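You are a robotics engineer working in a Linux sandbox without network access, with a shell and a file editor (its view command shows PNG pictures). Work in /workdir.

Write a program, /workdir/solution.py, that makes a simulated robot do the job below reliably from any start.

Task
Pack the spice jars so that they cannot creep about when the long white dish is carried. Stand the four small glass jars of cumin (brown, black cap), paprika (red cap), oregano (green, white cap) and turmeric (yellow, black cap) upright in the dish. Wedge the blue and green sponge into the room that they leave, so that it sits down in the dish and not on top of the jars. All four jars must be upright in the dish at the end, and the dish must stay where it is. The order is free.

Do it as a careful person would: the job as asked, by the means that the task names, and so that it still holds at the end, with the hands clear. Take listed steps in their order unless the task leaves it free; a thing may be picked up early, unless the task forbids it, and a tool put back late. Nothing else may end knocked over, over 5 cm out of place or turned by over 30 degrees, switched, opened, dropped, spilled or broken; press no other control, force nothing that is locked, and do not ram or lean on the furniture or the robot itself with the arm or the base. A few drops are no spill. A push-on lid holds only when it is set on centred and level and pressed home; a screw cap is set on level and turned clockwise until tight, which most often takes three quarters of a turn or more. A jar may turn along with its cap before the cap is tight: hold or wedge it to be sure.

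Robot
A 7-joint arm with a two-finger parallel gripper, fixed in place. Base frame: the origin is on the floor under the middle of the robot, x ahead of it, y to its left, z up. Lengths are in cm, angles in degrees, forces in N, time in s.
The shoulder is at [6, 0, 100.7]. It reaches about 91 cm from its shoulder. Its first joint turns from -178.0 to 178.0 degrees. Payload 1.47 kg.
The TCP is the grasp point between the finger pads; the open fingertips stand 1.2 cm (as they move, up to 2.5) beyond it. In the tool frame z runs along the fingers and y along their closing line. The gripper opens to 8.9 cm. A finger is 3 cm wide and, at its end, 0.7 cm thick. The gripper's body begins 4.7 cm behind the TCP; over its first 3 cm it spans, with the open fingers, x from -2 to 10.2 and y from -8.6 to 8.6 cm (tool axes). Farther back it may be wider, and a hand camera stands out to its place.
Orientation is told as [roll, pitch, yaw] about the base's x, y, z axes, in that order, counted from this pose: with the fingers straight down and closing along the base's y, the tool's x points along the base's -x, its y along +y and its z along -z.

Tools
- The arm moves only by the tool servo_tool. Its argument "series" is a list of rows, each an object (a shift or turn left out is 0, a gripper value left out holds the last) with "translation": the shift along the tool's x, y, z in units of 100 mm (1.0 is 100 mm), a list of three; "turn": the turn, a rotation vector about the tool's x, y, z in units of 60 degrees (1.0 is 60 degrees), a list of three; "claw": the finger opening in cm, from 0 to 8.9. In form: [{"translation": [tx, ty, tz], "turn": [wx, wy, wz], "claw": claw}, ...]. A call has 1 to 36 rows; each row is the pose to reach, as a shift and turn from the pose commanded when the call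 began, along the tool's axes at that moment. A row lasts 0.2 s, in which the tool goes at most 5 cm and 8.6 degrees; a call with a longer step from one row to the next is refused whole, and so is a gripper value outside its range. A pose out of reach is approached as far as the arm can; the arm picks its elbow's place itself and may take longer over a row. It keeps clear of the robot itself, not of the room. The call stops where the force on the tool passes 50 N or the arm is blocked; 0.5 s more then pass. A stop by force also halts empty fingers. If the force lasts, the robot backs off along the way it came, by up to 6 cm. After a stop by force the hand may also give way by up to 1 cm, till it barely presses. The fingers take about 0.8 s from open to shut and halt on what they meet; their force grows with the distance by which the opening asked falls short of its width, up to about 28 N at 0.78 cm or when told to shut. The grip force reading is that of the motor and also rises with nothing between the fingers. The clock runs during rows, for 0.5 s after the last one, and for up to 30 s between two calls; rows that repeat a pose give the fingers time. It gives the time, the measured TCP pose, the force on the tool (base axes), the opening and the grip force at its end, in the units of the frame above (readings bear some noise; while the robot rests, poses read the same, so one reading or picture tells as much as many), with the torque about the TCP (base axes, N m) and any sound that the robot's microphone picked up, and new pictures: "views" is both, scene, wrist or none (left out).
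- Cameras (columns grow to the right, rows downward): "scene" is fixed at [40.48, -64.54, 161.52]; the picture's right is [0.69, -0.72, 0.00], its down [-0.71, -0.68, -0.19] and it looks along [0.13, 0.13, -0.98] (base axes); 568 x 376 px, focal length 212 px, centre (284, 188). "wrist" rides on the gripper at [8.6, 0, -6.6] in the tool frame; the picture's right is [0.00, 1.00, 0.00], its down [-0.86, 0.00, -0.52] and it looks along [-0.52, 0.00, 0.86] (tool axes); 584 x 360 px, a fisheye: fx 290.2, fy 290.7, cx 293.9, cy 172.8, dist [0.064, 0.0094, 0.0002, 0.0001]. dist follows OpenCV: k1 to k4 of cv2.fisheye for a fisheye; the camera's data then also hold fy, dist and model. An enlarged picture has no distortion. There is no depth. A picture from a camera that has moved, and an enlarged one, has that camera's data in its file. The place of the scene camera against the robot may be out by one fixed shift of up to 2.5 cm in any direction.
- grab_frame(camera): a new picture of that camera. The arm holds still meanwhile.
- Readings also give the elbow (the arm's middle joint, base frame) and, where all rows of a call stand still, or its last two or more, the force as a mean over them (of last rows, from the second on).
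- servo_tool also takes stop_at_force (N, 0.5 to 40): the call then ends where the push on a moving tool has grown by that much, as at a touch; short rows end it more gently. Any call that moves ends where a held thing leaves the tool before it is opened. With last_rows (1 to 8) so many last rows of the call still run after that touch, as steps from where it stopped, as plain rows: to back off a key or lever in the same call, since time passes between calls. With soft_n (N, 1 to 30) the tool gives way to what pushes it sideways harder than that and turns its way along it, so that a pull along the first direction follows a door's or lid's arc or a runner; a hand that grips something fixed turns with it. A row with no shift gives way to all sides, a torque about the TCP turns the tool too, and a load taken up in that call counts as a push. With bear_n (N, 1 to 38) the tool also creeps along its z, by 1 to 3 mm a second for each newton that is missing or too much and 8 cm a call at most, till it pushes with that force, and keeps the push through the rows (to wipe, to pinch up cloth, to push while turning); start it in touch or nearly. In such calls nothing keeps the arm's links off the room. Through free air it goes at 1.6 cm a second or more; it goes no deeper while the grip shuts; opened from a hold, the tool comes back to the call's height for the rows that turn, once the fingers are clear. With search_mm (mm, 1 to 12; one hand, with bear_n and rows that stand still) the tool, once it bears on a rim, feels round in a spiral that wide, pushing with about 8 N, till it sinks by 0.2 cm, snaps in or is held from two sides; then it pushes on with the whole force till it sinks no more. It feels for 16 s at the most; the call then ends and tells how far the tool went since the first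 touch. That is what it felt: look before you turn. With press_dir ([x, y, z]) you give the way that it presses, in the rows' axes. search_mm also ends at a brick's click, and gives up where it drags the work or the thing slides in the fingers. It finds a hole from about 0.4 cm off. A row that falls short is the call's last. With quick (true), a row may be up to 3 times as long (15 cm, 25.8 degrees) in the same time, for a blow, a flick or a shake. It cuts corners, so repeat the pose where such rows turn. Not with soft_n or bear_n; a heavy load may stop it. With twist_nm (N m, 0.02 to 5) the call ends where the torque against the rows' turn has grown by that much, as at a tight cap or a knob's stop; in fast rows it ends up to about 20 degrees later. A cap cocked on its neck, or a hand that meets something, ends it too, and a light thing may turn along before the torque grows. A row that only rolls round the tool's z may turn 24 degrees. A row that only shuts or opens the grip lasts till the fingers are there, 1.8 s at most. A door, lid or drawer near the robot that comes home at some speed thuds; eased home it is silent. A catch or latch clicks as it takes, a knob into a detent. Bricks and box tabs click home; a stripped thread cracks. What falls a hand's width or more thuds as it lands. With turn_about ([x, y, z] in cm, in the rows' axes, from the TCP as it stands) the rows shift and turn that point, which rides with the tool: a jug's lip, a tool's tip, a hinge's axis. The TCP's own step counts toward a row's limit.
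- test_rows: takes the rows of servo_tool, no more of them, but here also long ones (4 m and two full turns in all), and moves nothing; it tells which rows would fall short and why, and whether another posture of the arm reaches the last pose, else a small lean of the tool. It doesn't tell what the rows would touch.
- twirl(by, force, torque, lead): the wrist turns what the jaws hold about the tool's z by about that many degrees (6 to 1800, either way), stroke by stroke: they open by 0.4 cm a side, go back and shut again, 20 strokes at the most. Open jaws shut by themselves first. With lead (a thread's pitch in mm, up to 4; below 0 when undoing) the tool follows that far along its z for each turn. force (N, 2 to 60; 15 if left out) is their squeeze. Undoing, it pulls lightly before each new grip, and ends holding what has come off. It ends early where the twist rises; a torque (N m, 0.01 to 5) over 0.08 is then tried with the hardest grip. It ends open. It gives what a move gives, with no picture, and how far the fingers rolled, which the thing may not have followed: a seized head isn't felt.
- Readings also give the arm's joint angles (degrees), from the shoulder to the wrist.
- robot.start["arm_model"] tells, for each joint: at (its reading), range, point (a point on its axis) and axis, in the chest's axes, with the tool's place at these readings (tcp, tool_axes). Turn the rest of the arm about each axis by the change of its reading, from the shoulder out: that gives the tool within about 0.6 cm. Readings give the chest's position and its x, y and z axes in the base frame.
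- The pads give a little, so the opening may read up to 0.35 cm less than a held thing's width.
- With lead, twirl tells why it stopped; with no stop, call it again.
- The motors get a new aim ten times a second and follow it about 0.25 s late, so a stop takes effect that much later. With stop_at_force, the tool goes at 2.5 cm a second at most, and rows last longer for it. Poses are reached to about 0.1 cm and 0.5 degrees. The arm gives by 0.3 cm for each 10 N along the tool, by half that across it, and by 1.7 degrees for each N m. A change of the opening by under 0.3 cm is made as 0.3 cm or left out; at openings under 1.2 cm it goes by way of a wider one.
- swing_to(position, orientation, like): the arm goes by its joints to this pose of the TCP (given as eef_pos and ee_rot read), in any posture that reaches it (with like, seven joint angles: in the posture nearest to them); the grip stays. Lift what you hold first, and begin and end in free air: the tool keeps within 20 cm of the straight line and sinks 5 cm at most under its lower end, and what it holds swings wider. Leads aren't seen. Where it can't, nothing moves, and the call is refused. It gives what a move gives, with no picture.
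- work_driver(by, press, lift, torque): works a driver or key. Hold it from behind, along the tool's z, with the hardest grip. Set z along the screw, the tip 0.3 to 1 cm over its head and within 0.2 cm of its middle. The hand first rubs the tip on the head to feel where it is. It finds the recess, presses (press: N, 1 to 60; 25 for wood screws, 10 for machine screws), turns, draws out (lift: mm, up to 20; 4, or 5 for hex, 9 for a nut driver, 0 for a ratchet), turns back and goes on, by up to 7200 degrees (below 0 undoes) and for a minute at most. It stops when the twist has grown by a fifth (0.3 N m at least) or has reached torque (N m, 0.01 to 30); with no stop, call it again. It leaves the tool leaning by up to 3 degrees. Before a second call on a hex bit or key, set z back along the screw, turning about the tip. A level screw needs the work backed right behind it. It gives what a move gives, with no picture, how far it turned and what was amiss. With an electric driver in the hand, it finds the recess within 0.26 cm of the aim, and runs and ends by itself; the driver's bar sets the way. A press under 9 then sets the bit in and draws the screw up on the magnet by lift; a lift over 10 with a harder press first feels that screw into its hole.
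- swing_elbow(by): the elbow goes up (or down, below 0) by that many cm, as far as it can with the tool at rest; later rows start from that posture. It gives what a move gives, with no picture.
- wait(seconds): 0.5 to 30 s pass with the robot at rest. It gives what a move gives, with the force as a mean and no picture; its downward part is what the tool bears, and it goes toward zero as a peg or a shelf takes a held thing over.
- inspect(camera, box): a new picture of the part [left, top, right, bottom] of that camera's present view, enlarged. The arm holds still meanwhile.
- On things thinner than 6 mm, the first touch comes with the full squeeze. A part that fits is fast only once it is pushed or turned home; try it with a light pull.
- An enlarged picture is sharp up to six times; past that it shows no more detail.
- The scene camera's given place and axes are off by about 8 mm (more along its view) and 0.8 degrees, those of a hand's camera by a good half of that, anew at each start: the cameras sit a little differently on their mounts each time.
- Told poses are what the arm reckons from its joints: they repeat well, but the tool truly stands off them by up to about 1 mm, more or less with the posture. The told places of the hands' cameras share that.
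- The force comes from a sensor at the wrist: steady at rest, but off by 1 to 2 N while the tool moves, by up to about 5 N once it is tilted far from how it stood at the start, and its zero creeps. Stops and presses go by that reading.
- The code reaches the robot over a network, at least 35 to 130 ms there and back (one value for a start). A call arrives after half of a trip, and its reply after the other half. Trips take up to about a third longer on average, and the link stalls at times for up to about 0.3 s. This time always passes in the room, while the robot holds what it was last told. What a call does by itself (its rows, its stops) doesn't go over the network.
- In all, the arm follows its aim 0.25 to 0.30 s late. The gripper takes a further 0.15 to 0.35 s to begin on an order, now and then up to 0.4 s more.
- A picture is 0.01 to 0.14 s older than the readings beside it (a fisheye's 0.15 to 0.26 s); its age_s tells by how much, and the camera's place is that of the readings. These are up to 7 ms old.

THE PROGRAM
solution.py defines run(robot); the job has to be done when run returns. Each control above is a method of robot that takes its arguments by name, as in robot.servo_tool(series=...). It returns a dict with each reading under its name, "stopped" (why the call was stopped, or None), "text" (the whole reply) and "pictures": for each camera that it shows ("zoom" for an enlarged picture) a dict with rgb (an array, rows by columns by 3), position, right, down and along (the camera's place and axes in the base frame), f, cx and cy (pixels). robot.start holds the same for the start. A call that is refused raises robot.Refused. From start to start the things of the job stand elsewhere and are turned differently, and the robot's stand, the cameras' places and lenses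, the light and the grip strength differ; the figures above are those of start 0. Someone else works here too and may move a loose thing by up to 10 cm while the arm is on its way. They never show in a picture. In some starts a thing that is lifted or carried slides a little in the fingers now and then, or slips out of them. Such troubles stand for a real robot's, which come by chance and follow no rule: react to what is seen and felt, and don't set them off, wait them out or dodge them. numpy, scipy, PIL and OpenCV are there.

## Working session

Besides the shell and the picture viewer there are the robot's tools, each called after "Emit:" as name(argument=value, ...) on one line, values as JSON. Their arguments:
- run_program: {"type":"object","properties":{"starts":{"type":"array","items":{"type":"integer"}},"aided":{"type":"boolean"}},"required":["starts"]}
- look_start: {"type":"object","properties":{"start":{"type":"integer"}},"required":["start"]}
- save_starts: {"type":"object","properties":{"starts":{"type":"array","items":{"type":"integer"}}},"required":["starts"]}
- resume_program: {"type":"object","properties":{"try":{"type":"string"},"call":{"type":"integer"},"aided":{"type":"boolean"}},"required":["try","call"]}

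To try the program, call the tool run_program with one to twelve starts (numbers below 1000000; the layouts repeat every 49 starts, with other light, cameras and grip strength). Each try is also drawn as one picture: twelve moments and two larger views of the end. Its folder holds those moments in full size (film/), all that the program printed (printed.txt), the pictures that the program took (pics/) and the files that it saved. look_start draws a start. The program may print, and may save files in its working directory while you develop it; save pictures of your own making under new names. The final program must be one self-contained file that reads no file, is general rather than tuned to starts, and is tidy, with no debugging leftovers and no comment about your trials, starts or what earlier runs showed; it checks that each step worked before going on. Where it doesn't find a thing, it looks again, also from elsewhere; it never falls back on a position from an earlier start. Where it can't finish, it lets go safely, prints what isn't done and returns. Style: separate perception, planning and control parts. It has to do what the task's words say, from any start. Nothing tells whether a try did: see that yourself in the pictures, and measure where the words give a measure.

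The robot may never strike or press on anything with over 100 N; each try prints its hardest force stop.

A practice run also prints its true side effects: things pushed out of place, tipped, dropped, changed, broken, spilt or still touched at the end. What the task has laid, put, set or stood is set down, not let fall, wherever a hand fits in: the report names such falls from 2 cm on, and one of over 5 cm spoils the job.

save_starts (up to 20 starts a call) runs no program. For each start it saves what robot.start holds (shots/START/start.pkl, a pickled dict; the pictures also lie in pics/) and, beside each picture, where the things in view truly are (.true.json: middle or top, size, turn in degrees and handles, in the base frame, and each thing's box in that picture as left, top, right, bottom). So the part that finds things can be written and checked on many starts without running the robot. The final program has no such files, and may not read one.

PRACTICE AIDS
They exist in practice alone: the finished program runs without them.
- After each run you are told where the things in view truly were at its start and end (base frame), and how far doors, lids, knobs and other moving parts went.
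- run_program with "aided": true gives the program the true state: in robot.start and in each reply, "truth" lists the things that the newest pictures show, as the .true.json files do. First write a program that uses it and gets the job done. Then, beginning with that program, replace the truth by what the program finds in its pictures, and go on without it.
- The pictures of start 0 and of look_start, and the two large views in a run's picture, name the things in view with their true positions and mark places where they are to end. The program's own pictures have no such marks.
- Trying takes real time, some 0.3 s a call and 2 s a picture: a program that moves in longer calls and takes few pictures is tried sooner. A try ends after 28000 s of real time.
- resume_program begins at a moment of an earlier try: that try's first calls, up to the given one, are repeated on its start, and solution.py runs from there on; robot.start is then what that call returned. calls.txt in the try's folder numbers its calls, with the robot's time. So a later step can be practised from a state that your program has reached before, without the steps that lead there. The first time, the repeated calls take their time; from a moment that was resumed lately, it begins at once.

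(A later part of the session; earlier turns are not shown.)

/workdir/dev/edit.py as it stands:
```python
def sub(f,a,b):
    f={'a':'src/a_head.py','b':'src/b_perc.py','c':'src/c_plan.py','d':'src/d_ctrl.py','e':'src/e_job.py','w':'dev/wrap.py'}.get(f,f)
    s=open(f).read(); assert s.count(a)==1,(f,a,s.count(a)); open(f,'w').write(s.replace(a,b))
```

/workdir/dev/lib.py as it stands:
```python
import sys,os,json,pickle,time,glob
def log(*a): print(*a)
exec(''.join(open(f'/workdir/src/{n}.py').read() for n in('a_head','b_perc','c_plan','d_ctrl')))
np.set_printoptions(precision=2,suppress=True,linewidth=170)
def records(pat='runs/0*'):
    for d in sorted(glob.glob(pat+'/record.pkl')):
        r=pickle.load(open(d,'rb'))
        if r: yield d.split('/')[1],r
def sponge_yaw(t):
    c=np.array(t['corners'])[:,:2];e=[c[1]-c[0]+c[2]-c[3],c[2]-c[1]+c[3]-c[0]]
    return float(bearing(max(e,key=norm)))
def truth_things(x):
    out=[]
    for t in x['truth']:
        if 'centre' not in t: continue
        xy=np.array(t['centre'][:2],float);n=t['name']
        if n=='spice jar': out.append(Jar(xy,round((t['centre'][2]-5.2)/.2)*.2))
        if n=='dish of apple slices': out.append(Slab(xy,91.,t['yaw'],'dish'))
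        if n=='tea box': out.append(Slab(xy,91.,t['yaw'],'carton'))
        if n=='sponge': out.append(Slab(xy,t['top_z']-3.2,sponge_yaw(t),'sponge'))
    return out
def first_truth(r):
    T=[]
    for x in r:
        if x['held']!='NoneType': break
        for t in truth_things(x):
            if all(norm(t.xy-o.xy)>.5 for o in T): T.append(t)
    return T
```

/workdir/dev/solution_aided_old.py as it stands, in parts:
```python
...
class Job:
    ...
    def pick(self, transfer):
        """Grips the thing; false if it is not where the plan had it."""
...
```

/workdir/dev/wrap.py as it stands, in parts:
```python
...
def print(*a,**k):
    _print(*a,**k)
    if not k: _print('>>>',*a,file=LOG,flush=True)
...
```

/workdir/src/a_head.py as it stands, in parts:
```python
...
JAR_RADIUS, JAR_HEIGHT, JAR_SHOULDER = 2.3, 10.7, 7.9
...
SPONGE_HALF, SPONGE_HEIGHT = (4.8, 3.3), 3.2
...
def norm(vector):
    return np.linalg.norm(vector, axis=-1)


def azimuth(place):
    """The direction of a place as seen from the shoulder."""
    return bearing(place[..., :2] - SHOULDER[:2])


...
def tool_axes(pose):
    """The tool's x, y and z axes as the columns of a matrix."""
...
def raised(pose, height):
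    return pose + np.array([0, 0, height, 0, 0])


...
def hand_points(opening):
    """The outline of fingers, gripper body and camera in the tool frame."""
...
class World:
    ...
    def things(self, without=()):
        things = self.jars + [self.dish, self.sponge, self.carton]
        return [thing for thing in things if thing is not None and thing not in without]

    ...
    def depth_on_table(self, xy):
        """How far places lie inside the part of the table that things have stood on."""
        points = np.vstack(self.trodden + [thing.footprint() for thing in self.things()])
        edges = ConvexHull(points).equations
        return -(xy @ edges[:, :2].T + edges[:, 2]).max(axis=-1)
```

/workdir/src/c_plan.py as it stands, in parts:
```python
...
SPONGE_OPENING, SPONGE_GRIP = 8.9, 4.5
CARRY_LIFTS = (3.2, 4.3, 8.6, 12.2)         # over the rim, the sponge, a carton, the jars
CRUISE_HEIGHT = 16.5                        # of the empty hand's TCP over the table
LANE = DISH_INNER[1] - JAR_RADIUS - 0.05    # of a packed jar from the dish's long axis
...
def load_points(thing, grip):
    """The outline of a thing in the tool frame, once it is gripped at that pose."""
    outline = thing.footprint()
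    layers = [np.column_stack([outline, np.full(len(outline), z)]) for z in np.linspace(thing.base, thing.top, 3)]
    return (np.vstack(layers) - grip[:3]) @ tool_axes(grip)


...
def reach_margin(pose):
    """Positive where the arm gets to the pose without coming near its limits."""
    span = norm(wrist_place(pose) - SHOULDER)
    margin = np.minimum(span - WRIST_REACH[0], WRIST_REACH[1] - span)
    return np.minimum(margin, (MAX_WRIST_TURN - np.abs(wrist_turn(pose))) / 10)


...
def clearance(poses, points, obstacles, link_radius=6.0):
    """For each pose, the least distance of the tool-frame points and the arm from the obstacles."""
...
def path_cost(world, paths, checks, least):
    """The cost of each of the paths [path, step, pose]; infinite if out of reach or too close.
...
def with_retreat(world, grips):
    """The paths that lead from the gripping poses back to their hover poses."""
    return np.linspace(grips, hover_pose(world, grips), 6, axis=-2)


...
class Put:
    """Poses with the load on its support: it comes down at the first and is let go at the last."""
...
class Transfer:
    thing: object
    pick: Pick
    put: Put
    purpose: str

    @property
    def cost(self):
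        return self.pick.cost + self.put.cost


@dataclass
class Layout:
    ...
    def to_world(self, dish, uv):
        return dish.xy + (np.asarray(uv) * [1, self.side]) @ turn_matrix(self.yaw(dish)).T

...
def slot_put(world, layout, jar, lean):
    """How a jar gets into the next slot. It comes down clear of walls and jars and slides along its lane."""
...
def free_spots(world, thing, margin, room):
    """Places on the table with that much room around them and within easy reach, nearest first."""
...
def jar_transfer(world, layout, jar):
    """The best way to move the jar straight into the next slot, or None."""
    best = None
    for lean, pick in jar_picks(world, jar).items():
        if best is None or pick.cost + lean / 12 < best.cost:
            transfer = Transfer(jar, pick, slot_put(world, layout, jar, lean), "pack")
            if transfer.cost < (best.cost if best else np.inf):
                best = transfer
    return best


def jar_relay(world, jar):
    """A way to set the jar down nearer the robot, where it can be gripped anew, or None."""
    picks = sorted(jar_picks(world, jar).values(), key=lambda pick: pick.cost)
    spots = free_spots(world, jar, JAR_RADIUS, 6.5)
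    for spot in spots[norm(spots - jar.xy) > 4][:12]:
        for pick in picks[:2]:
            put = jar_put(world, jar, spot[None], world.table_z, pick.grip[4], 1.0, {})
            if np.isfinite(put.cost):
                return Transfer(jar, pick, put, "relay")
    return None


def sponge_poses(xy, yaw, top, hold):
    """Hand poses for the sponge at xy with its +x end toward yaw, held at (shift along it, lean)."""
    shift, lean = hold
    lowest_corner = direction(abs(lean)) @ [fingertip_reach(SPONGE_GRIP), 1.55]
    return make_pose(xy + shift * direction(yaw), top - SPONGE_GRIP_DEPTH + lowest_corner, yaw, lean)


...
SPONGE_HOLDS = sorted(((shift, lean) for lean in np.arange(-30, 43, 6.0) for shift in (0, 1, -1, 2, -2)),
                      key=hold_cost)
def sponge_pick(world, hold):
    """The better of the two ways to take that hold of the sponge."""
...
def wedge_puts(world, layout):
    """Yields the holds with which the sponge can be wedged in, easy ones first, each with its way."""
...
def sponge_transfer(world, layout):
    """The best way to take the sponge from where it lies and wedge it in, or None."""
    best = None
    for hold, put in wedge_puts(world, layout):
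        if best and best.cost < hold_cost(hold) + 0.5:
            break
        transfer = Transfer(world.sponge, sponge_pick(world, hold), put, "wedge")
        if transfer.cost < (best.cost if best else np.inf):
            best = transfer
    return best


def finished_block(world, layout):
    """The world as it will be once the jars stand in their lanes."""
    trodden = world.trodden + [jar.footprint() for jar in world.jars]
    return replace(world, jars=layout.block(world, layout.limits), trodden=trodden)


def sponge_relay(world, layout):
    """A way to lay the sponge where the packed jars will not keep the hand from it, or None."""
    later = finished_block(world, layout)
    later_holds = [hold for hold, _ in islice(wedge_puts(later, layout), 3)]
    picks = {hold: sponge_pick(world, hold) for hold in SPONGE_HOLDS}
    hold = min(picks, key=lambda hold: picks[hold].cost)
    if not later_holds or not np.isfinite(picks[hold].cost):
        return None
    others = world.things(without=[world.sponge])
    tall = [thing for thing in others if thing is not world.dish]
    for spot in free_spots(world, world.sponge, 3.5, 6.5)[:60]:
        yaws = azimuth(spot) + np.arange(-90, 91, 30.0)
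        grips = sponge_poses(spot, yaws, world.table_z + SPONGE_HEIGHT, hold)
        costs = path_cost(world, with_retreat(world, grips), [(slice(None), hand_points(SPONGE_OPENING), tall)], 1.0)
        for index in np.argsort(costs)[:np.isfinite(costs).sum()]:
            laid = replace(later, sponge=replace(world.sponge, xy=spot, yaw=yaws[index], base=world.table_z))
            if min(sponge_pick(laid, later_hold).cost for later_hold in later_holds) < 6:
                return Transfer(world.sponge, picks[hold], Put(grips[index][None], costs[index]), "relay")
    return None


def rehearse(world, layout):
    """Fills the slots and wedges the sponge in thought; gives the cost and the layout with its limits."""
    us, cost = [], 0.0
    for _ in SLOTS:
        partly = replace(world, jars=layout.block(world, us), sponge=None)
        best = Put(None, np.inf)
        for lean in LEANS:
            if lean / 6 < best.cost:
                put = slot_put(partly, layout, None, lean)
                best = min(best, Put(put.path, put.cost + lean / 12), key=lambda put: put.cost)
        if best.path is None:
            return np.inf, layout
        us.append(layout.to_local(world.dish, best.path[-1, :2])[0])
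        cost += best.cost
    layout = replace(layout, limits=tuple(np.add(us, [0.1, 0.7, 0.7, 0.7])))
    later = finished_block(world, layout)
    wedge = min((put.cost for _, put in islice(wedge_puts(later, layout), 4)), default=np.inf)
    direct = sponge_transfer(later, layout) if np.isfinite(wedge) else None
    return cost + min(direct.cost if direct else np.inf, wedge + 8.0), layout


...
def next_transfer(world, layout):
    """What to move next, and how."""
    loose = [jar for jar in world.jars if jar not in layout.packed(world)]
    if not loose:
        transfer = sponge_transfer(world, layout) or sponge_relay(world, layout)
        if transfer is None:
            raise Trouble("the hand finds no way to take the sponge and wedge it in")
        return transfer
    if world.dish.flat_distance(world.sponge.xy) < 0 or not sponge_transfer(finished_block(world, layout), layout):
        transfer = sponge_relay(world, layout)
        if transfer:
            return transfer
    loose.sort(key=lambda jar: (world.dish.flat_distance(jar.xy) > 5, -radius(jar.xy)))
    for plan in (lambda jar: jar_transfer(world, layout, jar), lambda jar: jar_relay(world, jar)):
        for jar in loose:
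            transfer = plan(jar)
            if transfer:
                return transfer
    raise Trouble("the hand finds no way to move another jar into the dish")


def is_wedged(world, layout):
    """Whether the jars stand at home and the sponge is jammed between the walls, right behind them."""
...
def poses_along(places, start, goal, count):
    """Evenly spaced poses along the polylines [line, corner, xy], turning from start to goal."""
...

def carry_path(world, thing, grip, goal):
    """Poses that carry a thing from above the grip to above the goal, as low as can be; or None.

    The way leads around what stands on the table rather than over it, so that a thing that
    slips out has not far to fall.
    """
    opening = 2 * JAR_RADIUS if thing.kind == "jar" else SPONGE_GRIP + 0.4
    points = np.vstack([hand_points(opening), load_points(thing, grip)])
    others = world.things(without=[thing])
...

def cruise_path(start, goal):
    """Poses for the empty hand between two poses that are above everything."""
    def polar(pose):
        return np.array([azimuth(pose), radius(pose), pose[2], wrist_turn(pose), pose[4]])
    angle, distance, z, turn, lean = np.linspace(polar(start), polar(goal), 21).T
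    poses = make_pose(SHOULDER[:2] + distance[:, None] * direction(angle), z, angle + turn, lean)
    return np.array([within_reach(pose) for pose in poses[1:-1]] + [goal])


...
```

View /workdir/runs/021_start41/film.png

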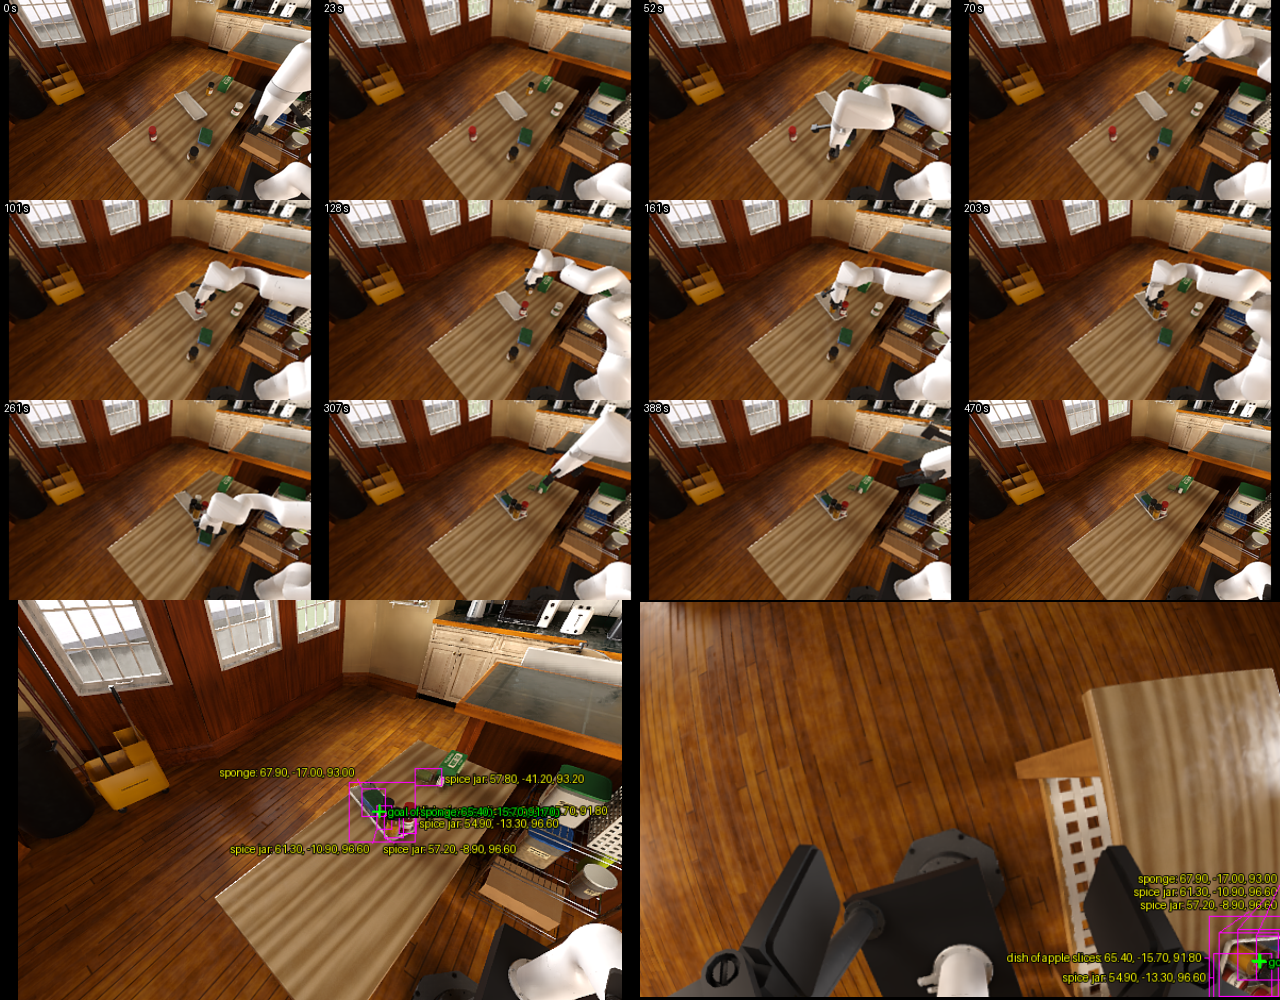

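```bash
cd /workdir && sed -n 172,206p runs/021_start41/dev.log | cut -c1-260; python tmp/show.py 021_start41:31 021_start41:32 021_start41:33 021_start41:34; python - <<'E'
import pickle
r=pickle.load(open('/workdir/runs/021_start41/record.pkl','rb'))
for i in (31,33,34,35,36,37):
    print(i,r[i]['eef_pos'],r[i]['ee_rot'],r[i]['joint angles'],[(t['name'][:6],t['centre'],t.get('tilt')) for t in r[i]['truth'] if t['name'] in('spice jar','sponge')])
E
```

```text
see 30 j0.11 j0.08 j0.11 d0.10/-0.0 s0.05/0.0 c0.04/0.5 | unch []  d:1.00 0.0s
   INHAND spice jar [-0.15  0.03  2.56] dz -2.56 tilt 0 
  #119 t238 servo n17 p[63.64, -16.56, 99.15] g4.43 gf26.6 F[0.0, -0.3, 0.0] e125 j[-10, 26, -8] stopped in row 15: the force on the tool changed by as much as was asked; the commanded pose now lies on the r 
  #120 t239 servo n1 p[63.53, -16.67, 99.25] g4.43 gf27.3 F[0.2, 0.1, -1.7] e125 j[-10, 25, -8]  
  #121 t242 servo n11 p[60.85, -16.05, 99.32] g4.43 gf27.2 F[0.2, 0.1, -2.1] e127 j[-9, 19, -8]  
  #122 t244 servo n5 p[60.84, -16.11, 99.13] g4.43 gf27.7 F[0.0, 0.0, 0.0] e127 j[-9, 19, -8] stopped in row 4: the force on the tool changed by as much as was asked; the commanded pose now lies on the ro 
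  #123 t245 servo n3 p[60.84, -16.11, 99.13] g5.27 gf0.1 F[-0.1, 0.0, 0.0] e127 j[-9, 19, -8]  
  #124 t246 servo n3 p[60.79, -16.09, 101.78] g5.27 gf0.1 F[-0.2, 0.1, -0.6] e127 j[-9, 19, -9]  
  #125 t247 servo n3 p[60.78, -16.08, 107.43] g5.27 gf0.2 F[0.4, 0.0, -0.4] e127 j[-10, 20, -9]  
  #126 t250 servo n11 p[57.83, -13.1, 116.54] g8.88 gf0.0 F[0.6, -0.1, -0.2] e130 j[-5, -12, -8]  
see 31 j0.11 j0.10 j0.10 j0.17 d0.13/0.0 s0.05/0.0 c0.06/0.6 | unch []  j:1.00 j:1.00 j:0.93 j:1.00 c:1.00 d:1.00 0.1s
STATE [[-10.56, -2.37], [-10.43, 2.5], [-5.85, 2.5], [-4.1, -2.24]] dish [ 65.51 -15.62] 154.0  False
== wedge sponge [ 46.    0.7  94.8 284.5   0. ] -> [ 67.1 -15.8  95.2 367.5   0. ] cost 3.1 0.3s
  #127 t253 servo n11 p[45.98, 0.67, 107.48] g8.88 gf0.1 F[0.2, -0.2, -0.1] e130 j[-6, -15, 6]  
see 32 j0.11 j0.10 j0.10 j0.17 d0.13/0.0 s0.06/0.3 | unch []  s:1.00 0.0s
  #128 t260 servo n26 p[46.04, 0.69, 94.75] g8.88 gf0.0 F[0.3, 0.1, 0.0] e130 j[-6, -12, 7]  
drop sponge [45.75  1.63]
  #129 t263 servo n3 p[46.01, 0.7, 95.04] g4.68 gf6.7 F[0.2, -0.1, 3.4] e130 j[-6, -12, 7]  
  #130 t266 servo n13 p[45.95, 0.65, 106.92] g4.6 gf4.8 F[0.2, 0.1, -0.5] e130 j[-6, -15, 6]  
  #131 t268 servo n5 p[54.96, -6.26, 106.92] g4.6 gf5.0 F[0.5, 0.0, 0.1] e130 j[-9, 3, 2]  
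  #132 t269 servo n5 p[63.86, -13.16, 106.88] g4.6 gf5.3 F[0.4, 0.2, 0.5] e125 j[-14, 26, 2]  
  #133 t271 servo n3 p[67.19, -16.95, 106.89] g4.6 gf5.4 F[0.2, 0.0, -0.3] e120 j[-16, 40, 2]  
  #134 t272 servo n2 p[67.18, -16.93, 106.89] g4.6 gf5.5 F[0.1, 0.1, -0.3] e120 j[-16, 40, 2]  
see 33 j0.11 j0.10 j0.10 j0.17 d0.13/0.0 c0.06/0.6 | unch []   0.0s
   INHAND sponge [-0.93  0.09  2.79] dz -2.79 tilt None 0.9
  #135 t275 servo n19 p[68.87, -17.43, 101.13] g4.64 gf5.8 F[0.7, 0.0, 2.2] e119 j[-16, 41, 2] stopped in row 15: the force on the tool changed by as much as was asked; the commanded pose now lies on the r 
>>> Moving the sponge: it did not come down on the ground; trying anew.
  #136 t282 servo n33 p[68.91, -17.46, 95.57] g4.64 gf5.7 F[-0.1, 0.3, 2.7] e120 j[-17, 39, 2] stopped in row 29: the force on the tool changed by as much as was asked; the commanded pose now lies on the r 
  #137 t283 servo n3 p[68.89, -17.46, 95.52] g8.88 gf0.2 F[0.7, 0.2, -0.2] e120 j[-17, 39, 2]  
  #138 t284 servo n5 p[68.97, -17.46, 98.35] g8.88 gf0.0 F[0.4, -0.2, -0.2] e120 j[-16, 40, 2]  
  #139 t286 servo n4 p[68.95, -17.45, 105.67] g8.88 gf0.0 F[0.3, 0.0, -0.3] e114 j[-16, 54, 2]  
  #140 t288 servo n7 p[62.44, -15.52, 114.38] g8.88 gf0.0 F[0.6, 0.3, 0.0] e130 j[-17, -3, 2]  
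see 34 j0.20 j0.08 j0.12 d0.14/0.1 s0.04/-0.3 c0.06/0.5 | unch []  j:1.00 j:0.91 j:0.50 c:0.92 s:1.00 d:1.00 0.1s
STATE [[-10.55, -2.39], [-10.4, 2.46], [-5.81, 2.49], [-4.09, -2.26]] dish [ 65.51 -15.61] 153.9 (array([ 2.75, -0.16]), np.float64(0.7), array([-0.24,  1.42])) False
== wedge sponge [ 69.7 -17.8  95.3 -25.4   6. ] -> [ 68.1 -15.6  95.3 367.4   6. ] cost 8.7 0.3s
31 [57.83, -13.1, 116.54] [-0.2, 30.9, 165.4] [-5.1, -11.6, -8.1, 108.7, -2.5, 51.9, 2.1] [('spice ', [54.9, -13.2, 96.6], 0), ('spice ', [57.2, -8.9, 96.6], 0), ('spice ', [61.3, -10.9, 96.6], 0), ('spice ', [60.8, -16.0, 96.6], 0), ('sponge', [45.7, 1.6, 92.6], None)]
33 [67.18, -16.93, 106.89] [0.0, -0.1, 154.0] [-16.5, 40.1, 2.2, 43.0, -1.5, 97.1, 11.1] [('spice ', [54.9, -13.2, 96.6], 0), ('spice ', [57.2, -8.9, 96.6], 0), ('spice ', [61.3, -10.9, 96.6], 0), ('spice ', [60.8, -16.0, 96.6], 0), ('sponge', [66.3, -16.6, 104.1], None)]
34 [62.44, -15.52, 114.38] [0.0, 32.9, 164.5] [-17.1, -3.1, 1.7, 104.7, 0.0, 45.6, 0.1] [('spice ', [54.9, -13.3, 96.6], 0), ('spice ', [57.2, -8.9, 96.6], 0), ('spice ', [61.3, -10.9, 96.6], 0), ('spice ', [57.8, -41.2, 93.2], 91), ('sponge', [67.9, -17.0, 93.0], None)]
35 [68.48, -17.28, 107.5] [-0.1, 6.0, 154.8] [-15.9, 34.3, 1.3, 53.0, -1.7, 86.8, 10.4] [('spice ', [54.9, -13.3, 96.6], 0), ('spice ', [57.2, -8.9, 96.6], 0), ('spice ', [61.3, -10.9, 96.6], 0), ('spice ', [57.8, -41.2, 93.2], 91), ('sponge', [67.9, -17.0, 93.0], None)]
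36 [56.01, -14.43, 122.01] [-0.1, 30.8, 164.0] [-16.7, -12.2, 0.5, 100.4, 0.3, 61.0, -0.3] [('spice ', [54.9, -13.3, 96.6], 0), ('spice ', [57.2, -8.9, 96.6], 0), ('spice ', [61.3, -10.9, 96.6], 0), ('spice ', [57.8, -41.2, 93.2], 91), ('sponge', [67.9, -17.0, 93.0], None)]
37 [57.37, -14.57, 122.62] [0.2, 16.1, -116.1] [-20.6, 23.4, -6.3, 43.7, 20.1, 111.6, -82.6] [('spice ', [54.9, -13.3, 96.6], 0), ('spice ', [57.2, -8.9, 96.6], 0), ('spice ', [61.3, -10.9, 96.6], 0), ('spice ', [57.8, -41.2, 93.2], 91), ('sponge', [67.9, -17.0, 93.0], None)]
```

View /workdir/tmp/m.png

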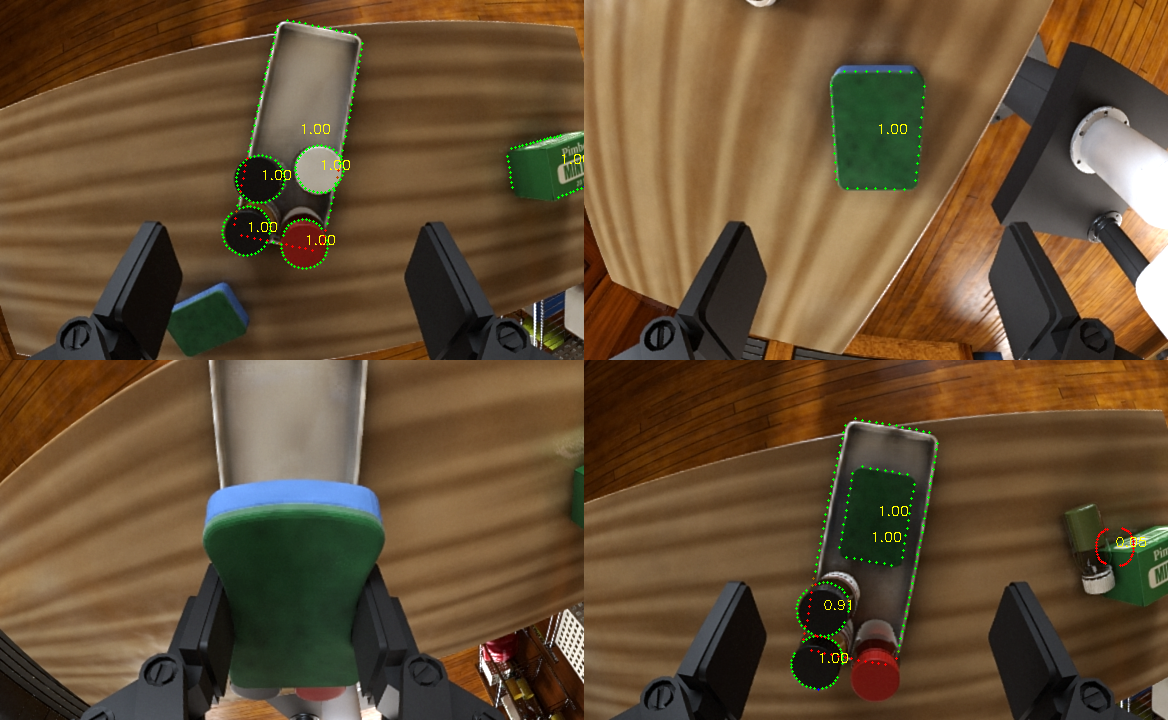

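```bash
cd /workdir && cat dev/plantest.py; ls shots | tr '\n' ' '; nproc
```

```text
import sys,os,json,pickle,time
exec(open('src/a_head.py').read()+open('src/c_plan.py').read())
def world_from_truth(things):
    w=World()
    for t in things:
        if t['name']=='spice jar': w.jars.append(Jar(np.array(t['centre'][:2]),t['centre'][2]-5.2))
        if t['name']=='dish of apple slices': w.dish=Slab(np.array(t['centre'][:2]),91.,t['yaw'],'dish')
        if t['name']=='tea box': w.carton=Slab(np.array(t['centre'][:2]),91.,t['yaw'],'carton')
        if t['name']=='sponge':
            c=np.array(t['corners'])[:,:2];e=[c[1]-c[0]+c[2]-c[3],c[2]-c[1]+c[3]-c[0]];e=max(e,key=norm)
            w.sponge=Slab(c.mean(0),t['top_z']-3.2,float(bearing(e)),'sponge')
    return w
def simulate(w):
    t0=time.time();w.trodden=[t.footprint() for t in w.things()]
    out=[]
    try:
        lay=choose_layout(w);out.append(('near' if radius(lay.to_world(w.dish,(-10,0)))<radius(w.dish.xy) else 'far')+f' gc{lay.gap_cost} {time.time()-t0:.0f}s')
        for k in range(10):
            tr=next_transfer(w,lay);th=tr.thing;g=tr.put.path[-1]
            path=carry_path(w,th,tr.pick.grip,tr.put.path[0])
            s=f"{tr.purpose[0]}{'J' if isinstance(th,Jar) else 'S'} l{g[4]:.0f} c{tr.cost:.1f} h{path[0,2]-tr.pick.grip[2] if path is not None else -1:.0f}"
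            if isinstance(th,Jar):
                if tr.purpose=='pack':
                    gap=lay.to_local(w.dish,g[:2])[0]-HOMES[len(lay.packed(w))]-.05
                    if gap>.1: s+=f' g{gap:.1f}'
                for j,xy in tr.put.shoved.items(): j.xy=xy;s+=' P'
                th.xy=g[:2].copy();th.base=w.support_z(th)
            else:
                sh=(tr.pick.grip[:2]-th.xy)@direction(tr.pick.grip[3]);s+=f' x{sh:.0f}'
                th.xy=g[:2]-sh*direction(g[3]);th.yaw=g[3]
            out.append(s)
            if tr.purpose=='wedge': break
        else: out.append('FAIL loop')
    except Trouble as e: out.append('FAIL '+str(e))
    return ' | '.join(out)+f' {time.time()-t0:.0f}s'
if __name__=='__main__':
    ids=[int(x) for x in sys.argv[1:]] or sorted(int(d) for d in os.listdir('shots') if os.path.exists(f'shots/{d}/start.pkl'))
    for i in ids:
        t=json.load(open(f'shots/{i}/pics/000_scene.true.json'))['things']
        print(i,simulate(world_from_truth(t)),flush=True)
0 1 10 11 12 13 14 15 16 17 18 19 2 20 21 22 23 24 25 26 27 28 29 3 30 31 33 34 35 36 37 38 39 4 5 6 7 8 9 2
```

Emit:
save_starts(starts=[40,41,42,43,44,45,46,47,48])

```text
shots/40: start.pkl, pics/000_scene.true.json, pics/000_wrist.true.json
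shots/41: start.pkl, pics/000_scene.true.json, pics/000_wrist.true.json
shots/42: start.pkl, pics/000_scene.true.json, pics/000_wrist.true.json
shots/43: start.pkl, pics/000_scene.true.json, pics/000_wrist.true.json
shots/44: start.pkl, pics/000_scene.true.json, pics/000_wrist.true.json
shots/45: start.pkl, pics/000_scene.true.json, pics/000_wrist.true.json
shots/46: start.pkl, pics/000_scene.true.json, pics/000_wrist.true.json
shots/47: start.pkl, pics/000_scene.true.json, pics/000_wrist.true.json
shots/48: start.pkl, pics/000_scene.true.json, pics/000_wrist.true.json
```

```bash
cd /workdir && cp -r src tmp/src_v1 && python - <<'E'
exec(open('dev/edit.py').read())
s=open('src/c_plan.py').read()
i=s.index('def carry_path(');j=s.index('def cruise_path(')
s=s[:i]+'''def detours(world, ends):
    """Polylines [line, corner, xy] from one end to the other by way of a place on the table, short ones first."""
    axes = [np.arange(low - 16, high + 16, 3.0) for low, high in zip(ends.min(axis=0), ends.max(axis=0))]
    vias = np.stack(np.meshgrid(*axes), axis=-1).reshape(-1, 2)
    vias = np.vstack([ends.mean(axis=0), vias[world.depth_on_table(vias) > 0]])
    lines = np.stack(np.broadcast_arrays(ends[0], vias, ends[1]), axis=1)
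    return lines[np.argsort(norm(np.diff(lines, axis=1)).sum(axis=1), kind="stable")]


def carry_path(world, thing, grip, goal):
    """Poses that carry a thing from right above the grip to right above the goal, as low as can be; or None.

    The way leads around what stands on the table rather than over it, so that a thing that
    slips out has not far to fall.
    """
    opening = 2 * JAR_RADIUS if thing.kind == "jar" else SPONGE_GRIP + 0.4
    points = np.vstack([hand_points(opening), load_points(thing, grip)])
    tall = world.things(without=[thing, world.dish])
    ends = np.array([grip[:2], goal[:2]])
    lines = detours(world, ends)
    for lift in CARRY_LIFTS:
        height = grip[2] - thing.base + world.table_z + lift
        start, end = raised(grip, height - grip[2]), raised(goal, height - goal[2])
        low_points = points[height + points @ tool_axes(grip)[2] < world.table_z + JAR_HEIGHT + 2.5]
        paths = poses_along(lines, start, end, 41)
        paths = paths[reach_margin(paths).min(axis=1) >= -0.2]
        at_ends = np.maximum(clearance(np.array([start, end]), low_points, tall) - 0.15, 0.1)
        for margin in (1.5, 0.7):
            wanted = np.minimum((at_ends + 0.2 * norm(paths[..., None, :2] - ends)).min(axis=-1), margin)
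            for path, room in zip(paths, wanted):
                if all((clearance(path[::step], low_points, tall) >= room[::step]).all() for step in (6, 1)):
                    return path
    return None


def with_carry(world, transfer):
    """The transfer with what it costs that its way leads high up; infinite if there is no way."""
    route = carry_path(world, transfer.thing, transfer.pick.grip, transfer.put.path[0])
    lift = np.inf if route is None else route[0, 2] - transfer.pick.grip[2]
    return replace(transfer, carry_cost=LIFT_COST * max(lift - LOW_LIFT, 0))


def cheaper(world, best, transfer):
    """The one that costs less, its carry included, of the best transfer so far (or None) and a new one."""
    least = best.cost if best else np.inf
    if transfer.cost < least:
        transfer = with_carry(world, transfer)
    return transfer if transfer.cost < least else best


'''+s[j:]
open('src/c_plan.py','w').write(s)
sub('c','''CRUISE_HEIGHT = 16.5 ''','''LOW_LIFT, LIFT_COST = 4.5, 0.8              # a carry costs so much for each cm that it goes higher
CRUISE_HEIGHT = 16.5 ''')
sub('c','''    purpose: str

    @property
    def cost(self):
        return self.pick.cost + self.put.cost
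''','''    purpose: str
    carry_cost: float = 0.0

    @property
    def cost(self):
        return self.pick.cost + self.carry_cost + self.put.cost
''')
sub('c','''            transfer = Transfer(jar, pick, slot_put(world, layout, jar, lean), "pack")
            if transfer.cost < (best.cost if best else np.inf):
                best = transfer
''','''            best = cheaper(world, best, Transfer(jar, pick, slot_put(world, layout, jar, lean), "pack"))
''')
sub('c','''            if np.isfinite(put.cost):
                return Transfer(jar, pick, put, "relay")
''','''            transfer = cheaper(world, None, Transfer(jar, pick, put, "relay"))
            if transfer:
                return transfer
''')
sub('c','''        transfer = Transfer(world.sponge, sponge_pick(world, hold), put, "wedge")
        if transfer.cost < (best.cost if best else np.inf):
            best = transfer
''','''        best = cheaper(world, best, Transfer(world.sponge, sponge_pick(world, hold), put, "wedge"))
''')
sub('c','''                return Transfer(world.sponge, picks[hold], Put(grips[index][None], costs[index]), "relay")
''','''                put = Put(grips[index][None], costs[index])
                transfer = cheaper(world, None, Transfer(world.sponge, picks[hold], put, "relay"))
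                if transfer:
                    return transfer
''')
sub('c','''    for plan in (lambda jar: jar_transfer(world, layout, jar), lambda jar: jar_relay(world, jar)):
        for jar in loose:
            transfer = plan(jar)
            if transfer:
                return transfer
    raise''','''    for plan in (lambda jar: jar_transfer(world, layout, jar), lambda jar: jar_relay(world, jar)):
        transfers = []
        for transfer in filter(None, map(plan, loose)):
            if transfer.carry_cost == 0:
                return transfer
            transfers.append(transfer)
        if transfers:
            return min(transfers, key=lambda transfer: transfer.cost)
    raise''')
E
ids=$(ls shots | sort -n); (timeout 570 python dev/plantest.py $(echo $ids | cut -d' ' -f1-24) > tmp/p1.txt 2>&1 &) ; timeout 570 python dev/plantest.py $(echo $ids | cut -d' ' -f25-) > tmp/p2.txt 2>&1; sleep 5; cat tmp/p1.txt tmp/p2.txt | cut -c1-190
```

```text
0 near gc1.5 7s | pJ l12 c2.4 h3 | pJ l12 c3.1 h3 | pJ l0 c0.5 h3 | pJ l0 c3.1 h4 g1.2 | wS l0 c2.4 h3 x2 10s
1 near gc1.5 7s | pJ l6 c1.6 h3 | pJ l12 c3.1 h3 | pJ l0 c0.5 h3 | pJ l0 c3.2 h3 g1.8 | wS l0 c2.4 h3 x2 13s
2 far gc1.5 9s | pJ l48 c8.2 h3 | pJ l36 c11.1 h3 g2.9 | pJ l30 c6.6 h3 P | pJ l24 c12.7 h3 g5.4 | wS l18 c4.7 h3 x-2 12s
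3 near gc1.5 6s | pJ l0 c0.0 h3 | pJ l0 c0.1 h3 | pJ l0 c0.8 h4 | pJ l0 c3.6 h3 g1.9 | wS l0 c1.7 h3 x2 10s
4 near gc1.5 6s | pJ l24 c4.0 h3 | pJ l6 c1.3 h3 | pJ l0 c0.5 h3 | pJ l0 c3.5 h3 g1.8 | wS l0 c1.6 h3 x2 9s
5 near gc1.5 7s | pJ l36 c6.2 h3 | pJ l12 c2.7 h3 | pJ l0 c1.0 h3 | pJ l6 c4.6 h4 g1.2 | wS l0 c2.3 h3 x2 10s
6 near gc1.5 6s | pJ l12 c2.5 h3 | pJ l0 c0.6 h3 | pJ l0 c0.2 h3 | pJ l0 c3.7 h3 g1.8 | wS l0 c1.2 h3 x2 9s
7 far gc1.5 6s | pJ l0 c0.0 h3 | pJ l0 c0.5 h3 | pJ l0 c0.4 h3 | pJ l0 c3.0 h3 g1.8 | wS l0 c2.5 h3 x2 9s
8 near gc1.5 6s | pJ l0 c0.0 h3 | pJ l0 c0.6 h3 | pJ l0 c0.0 h3 | pJ l0 c3.4 h3 g1.8 | wS l0 c1.6 h3 x2 11s
9 far gc1.5 8s | pJ l36 c6.0 h3 | pJ l24 c9.0 h3 g2.3 | pJ l24 c4.9 h3 P | pJ l18 c11.2 h3 g4.8 | wS l12 c3.4 h3 x-2 12s
10 near gc1.5 7s | pJ l6 c1.0 h3 | pJ l0 c0.6 h3 | pJ l0 c0.0 h3 | pJ l0 c3.5 h3 g1.9 | wS l0 c1.5 h3 x2 13s
11 near gc1.5 7s | pJ l12 c2.0 h3 | pJ l6 c2.2 h3 | pJ l0 c0.0 h3 | pJ l0 c3.3 h3 g1.2 | wS l0 c1.2 h3 x2 10s
12 near gc1.5 7s | pJ l24 c4.2 h3 | pJ l0 c0.5 h3 | pJ l0 c0.3 h3 | pJ l0 c3.0 h3 g1.2 | wS l0 c1.9 h3 x2 10s
13 near gc1.5 6s | pJ l6 c1.4 h3 | pJ l0 c0.9 h3 | pJ l0 c0.0 h3 | pJ l0 c3.4 h3 g1.8 | wS l0 c1.0 h3 x2 10s
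14 near gc1.5 8s | pJ l0 c0.0 h3 | pJ l0 c0.6 h3 | pJ l0 c0.3 h3 | pJ l0 c3.2 h3 g1.3 | wS l0 c1.4 h3 x2 11s
15 far gc1.5 8s | pJ l18 c3.5 h3 | pJ l12 c2.8 h3 | pJ l12 c4.2 h3 g0.6 | pJ l18 c9.9 h3 g3.6 | wS l12 c3.8 h3 x-2 12s
16 near gc1.5 7s | pJ l6 c1.0 h3 | pJ l0 c0.2 h3 | pJ l0 c0.7 h3 | pJ l6 c4.9 h4 g1.2 | wS l0 c2.6 h3 x2 10s
17 near gc1.5 7s | pJ l12 c2.6 h3 | pJ l6 c1.8 h3 | pJ l0 c0.5 h3 | pJ l0 c3.6 h3 g1.3 | wS l0 c2.3 h3 x2 10s
18 near gc1.5 8s | pJ l12 c2.0 h3 | pJ l0 c0.6 h3 | pJ l0 c0.3 h3 | pJ l0 c3.0 h3 g1.3 | wS l0 c1.5 h3 x2 12s
19 near gc1.5 7s | pJ l6 c1.0 h3 | pJ l0 c0.7 h3 | pJ l0 c0.2 h3 | pJ l0 c3.2 h3 g1.2 | wS l0 c2.0 h3 x2 12s
20 near gc1.5 7s | pJ l6 c1.0 h3 | pJ l0 c0.5 h3 | pJ l0 c0.0 h3 | pJ l0 c3.4 h3 g1.2 | wS l0 c0.9 h3 x2 11s
21 far gc1.5 8s | pJ l30 c5.0 h3 | pJ l24 c10.0 h3 g3.6 | pJ l18 c3.9 h3 P | pJ l18 c8.4 h3 g3.0 | wS l12 c3.7 h3 x-2 11s
22 near gc1.5 6s | pJ l0 c0.0 h3 | pJ l0 c0.6 h3 | pJ l0 c0.0 h3 | pJ l0 c3.3 h3 g1.8 | wS l0 c1.4 h3 x2 10s
23 near gc1.5 7s | pJ l0 c0.6 h3 | pJ l0 c0.5 h3 | pJ l0 c0.1 h3 | pJ l0 c3.5 h3 g1.8 | wS l0 c1.6 h3 x2 11s
24 far gc1.5 5s | pJ l0 c0.0 h3 | pJ l0 c0.2 h3 | pJ l0 c0.7 h3 | pJ l0 c3.4 h3 g1.8 | wS l0 c1.6 h3 x2 8s
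25 near gc1.5 7s | pJ l0 c0.0 h3 | pJ l0 c0.6 h3 | pJ l0 c0.0 h3 | pJ l0 c3.4 h3 g1.3 | wS l0 c1.6 h3 x2 11s
26 near gc1.5 6s | pJ l0 c0.0 h3 | pJ l0 c0.6 h3 | pJ l0 c0.0 h3 | pJ l0 c3.5 h4 g1.8 | wS l0 c1.4 h3 x2 10s
27 near gc1.5 8s | pJ l6 c1.1 h3 | pJ l0 c0.4 h3 | pJ l0 c0.2 h3 | pJ l0 c3.6 h3 g1.2 | wS l6 c4.3 h3 x2 13s
28 far gc1.5 9s | pJ l36 c6.0 h3 | pJ l24 c9.0 h3 g2.4 | pJ l24 c4.9 h3 P | pJ l18 c11.2 h3 g4.9 | wS l12 c3.3 h3 x-2 13s
29 far gc1.5 8s | pJ l24 c4.6 h3 | pJ l24 c10.0 h3 g3.6 | pJ l18 c3.6 h3 P | pJ l18 c8.1 h3 g3.1 | wS l12 c3.3 h3 x-2 11s
30 near gc1.5 6s | pJ l0 c0.0 h3 | pJ l0 c0.1 h3 | pJ l0 c0.6 h3 | pJ l0 c3.5 h3 g1.9 | wS l0 c1.4 h3 x2 10s
31 near gc1.5 6s | pJ l0 c0.0 h3 | pJ l0 c0.8 h3 | pJ l0 c0.6 h3 | pJ l0 c3.5 h3 g1.9 | wS l0 c1.8 h3 x2 8s
33 far gc1.5 8s | pJ l24 c4.0 h3 | pJ l12 c2.9 h3 | pJ l12 c4.3 h3 g0.7 | pJ l18 c9.8 h4 g3.7 | wS l12 c3.7 h3 x-2 12s
34 near gc1.5 9s | rS l0 c0.5 h3 x0 | rS l0 c0.0 h3 x0 | rS l0 c0.0 h3 x0 | rS l0 c0.0 h3 x0 | rS l0 c0.0 h3 x0 | rS l0 c0.0 h3 x0 | rS l0 c0.0 h3 x0 | rS l0 c0.0 h3 x0 | rS l0 c0.0 h3 x0 | 
35 near gc1.5 7s | pJ l0 c0.1 h3 | pJ l0 c0.4 h3 | pJ l0 c0.5 h3 | pJ l0 c3.0 h3 g1.8 | wS l0 c3.4 h3 x1 11s
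36 near gc1.5 7s | pJ l6 c1.3 h3 | pJ l0 c0.5 h3 | pJ l0 c0.4 h3 | pJ l0 c3.1 h3 g1.3 | wS l0 c1.6 h3 x2 10s
37 near gc1.5 8s | pJ l0 c0.0 h3 | pJ l0 c0.5 h3 | pJ l0 c0.2 h3 | pJ l0 c3.6 h3 g1.8 | wS l0 c1.0 h3 x2 13s
38 far gc1.5 10s | pJ l54 c9.3 h3 | pJ l36 c10.8 h3 g2.3 | pJ l36 c7.9 h3 P | pJ l30 c13.8 h3 g4.8 | wS l18 c4.7 h3 x-2 13s
39 near gc1.5 9s | pJ l0 c0.0 h3 | pJ l0 c0.6 h3 | pJ l0 c0.0 h3 | pJ l0 c3.5 h3 g1.8 | wS l0 c1.9 h4 x1 19s
40 far gc1.5 9s | pJ l60 c10.8 h3 | pJ l42 c16.6 h3 g5.3 | pJ l48 c10.5 h3 g0.7 P | pJ l30 c12.2 h3 g4.2 | wS l42 c9.3 h3 x-2 12s
41 near gc1.5 10s | rS l0 c0.6 h3 x0 | rS l0 c0.0 h3 x0 | rS l0 c0.0 h3 x0 | rS l0 c0.0 h3 x0 | rS l0 c0.0 h3 x0 | rS l0 c0.0 h3 x0 | rS l0 c0.0 h3 x0 | rS l0 c0.0 h3 x0 | rS l0 c0.0 h3 x0 |
42 near gc1.5 6s | pJ l0 c0.0 h3 | pJ l0 c0.1 h3 | pJ l0 c0.9 h3 | pJ l0 c3.5 h3 g1.8 | wS l0 c1.8 h3 x2 11s
43 near gc1.5 8s | pJ l12 c2.3 h3 | pJ l6 c1.6 h4 | pJ l0 c0.1 h3 | pJ l0 c3.5 h3 g1.8 | wS l0 c3.2 h3 x1 11s
44 far gc1.5 7s | pJ l18 c3.4 h3 | pJ l12 c4.2 h3 g0.6 | pJ l12 c2.9 h3 P | pJ l12 c9.5 h3 g3.6 | wS l12 c3.5 h3 x-2 10s
45 near gc1.5 6s | pJ l6 c1.5 h3 | pJ l0 c0.4 h3 | pJ l0 c0.4 h3 | pJ l0 c3.0 h3 g1.9 | wS l0 c1.5 h3 x2 10s
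46 far gc1.5 7s | pJ l30 c5.2 h3 | pJ l24 c8.0 h3 g2.4 | pJ l18 c3.9 h3 P | pJ l18 c10.6 h3 g4.3 | wS l12 c3.6 h3 x-2 11s
47 near gc1.5 6s | rS l0 c0.1 h3 x0 | pJ l0 c0.3 h3 | pJ l0 c0.5 h3 | pJ l0 c0.1 h4 | pJ l0 c3.4 h3 g1.9 | wS l0 c0.8 h3 x2 11s
48 near gc1.5 7s | pJ l0 c0.0 h3 | pJ l0 c0.5 h3 | pJ l0 c0.0 h3 | pJ l0 c3.4 h3 g1.2 | wS l0 c1.3 h3 x2 11s
```

```bash
cd /workdir && python - <<'E'
exec(open('dev/edit.py').read())
s=open('src/c_plan.py').read()
i=s.index('def sponge_relay(');j=s.index('def rehearse(')
s=s[:i]+'''def sponge_relay(world, layout):
    """A way to lay the sponge where the packed jars will not keep the hand from wedging it in, or None."""
    later = finished_block(world, layout)
    later_puts = dict(islice(wedge_puts(later, layout), 3))
    picks = {hold: sponge_pick(world, hold) for hold in SPONGE_HOLDS}
    hold = min(picks, key=lambda hold: picks[hold].cost)
    if not later_puts or not np.isfinite(picks[hold].cost):
        return None
    tall = world.things(without=[world.sponge, world.dish])
    spots = free_spots(world, world.sponge, 3.5, 6.5)
    spots = spots[norm(spots - world.sponge.xy) > 3]
    for spot in spots[np.argsort(norm(spots - layout.to_world(world.dish, (3.0, 0.0))))][:60]:
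        yaws = azimuth(spot) + np.arange(-90, 91, 30.0)
        grips = sponge_poses(spot, yaws, world.table_z + SPONGE_HEIGHT, hold)
        costs = path_cost(world, with_retreat(world, grips), [(slice(None), hand_points(SPONGE_OPENING), tall)], 1.0)
        for index in np.argsort(costs)[:min(np.isfinite(costs).sum(), 3)]:
            laid = replace(later, sponge=replace(world.sponge, xy=spot, yaw=yaws[index], base=world.table_z))
            wedgings = [Transfer(laid.sponge, sponge_pick(laid, later_hold), put, "wedge")
                        for later_hold, put in later_puts.items()]
            wedging = min(wedgings, key=lambda transfer: transfer.cost)
            relay = Transfer(world.sponge, picks[hold], Put(grips[index][None], costs[index]), "relay")
            if wedging.pick.cost < 6 and cheaper(laid, None, wedging) and cheaper(world, None, relay):
                return relay
    return None


'''+s[j:]
open('src/c_plan.py','w').write(s)
E
timeout 570 python dev/plantest.py 34 41 47 27
```

```text
34 near gc1.5 9s | rS l0 c2.3 h3 x0 | pJ l0 c0.1 h3 | pJ l0 c0.6 h3 | pJ l0 c0.0 h4 | pJ l0 c3.3 h3 g1.8 | wS l6 c4.7 h3 x2 17s
41 near gc1.5 10s | rS l0 c1.5 h3 x0 | pJ l6 c1.3 h3 | pJ l6 c1.5 h3 | pJ l0 c0.0 h3 | pJ l0 c3.4 h4 g1.8 | wS l0 c3.2 h3 x1 17s
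47 near gc1.5 6s | rS l0 c0.1 h3 x0 | pJ l0 c0.3 h3 | pJ l0 c0.5 h3 | pJ l0 c0.1 h3 | pJ l0 c3.4 h3 g1.9 | wS l0 c0.8 h3 x2 10s
27 near gc1.5 9s | pJ l6 c1.1 h3 | pJ l0 c0.4 h3 | pJ l0 c0.2 h3 | pJ l0 c3.6 h3 g1.2 | wS l6 c4.3 h3 x2 13s
```

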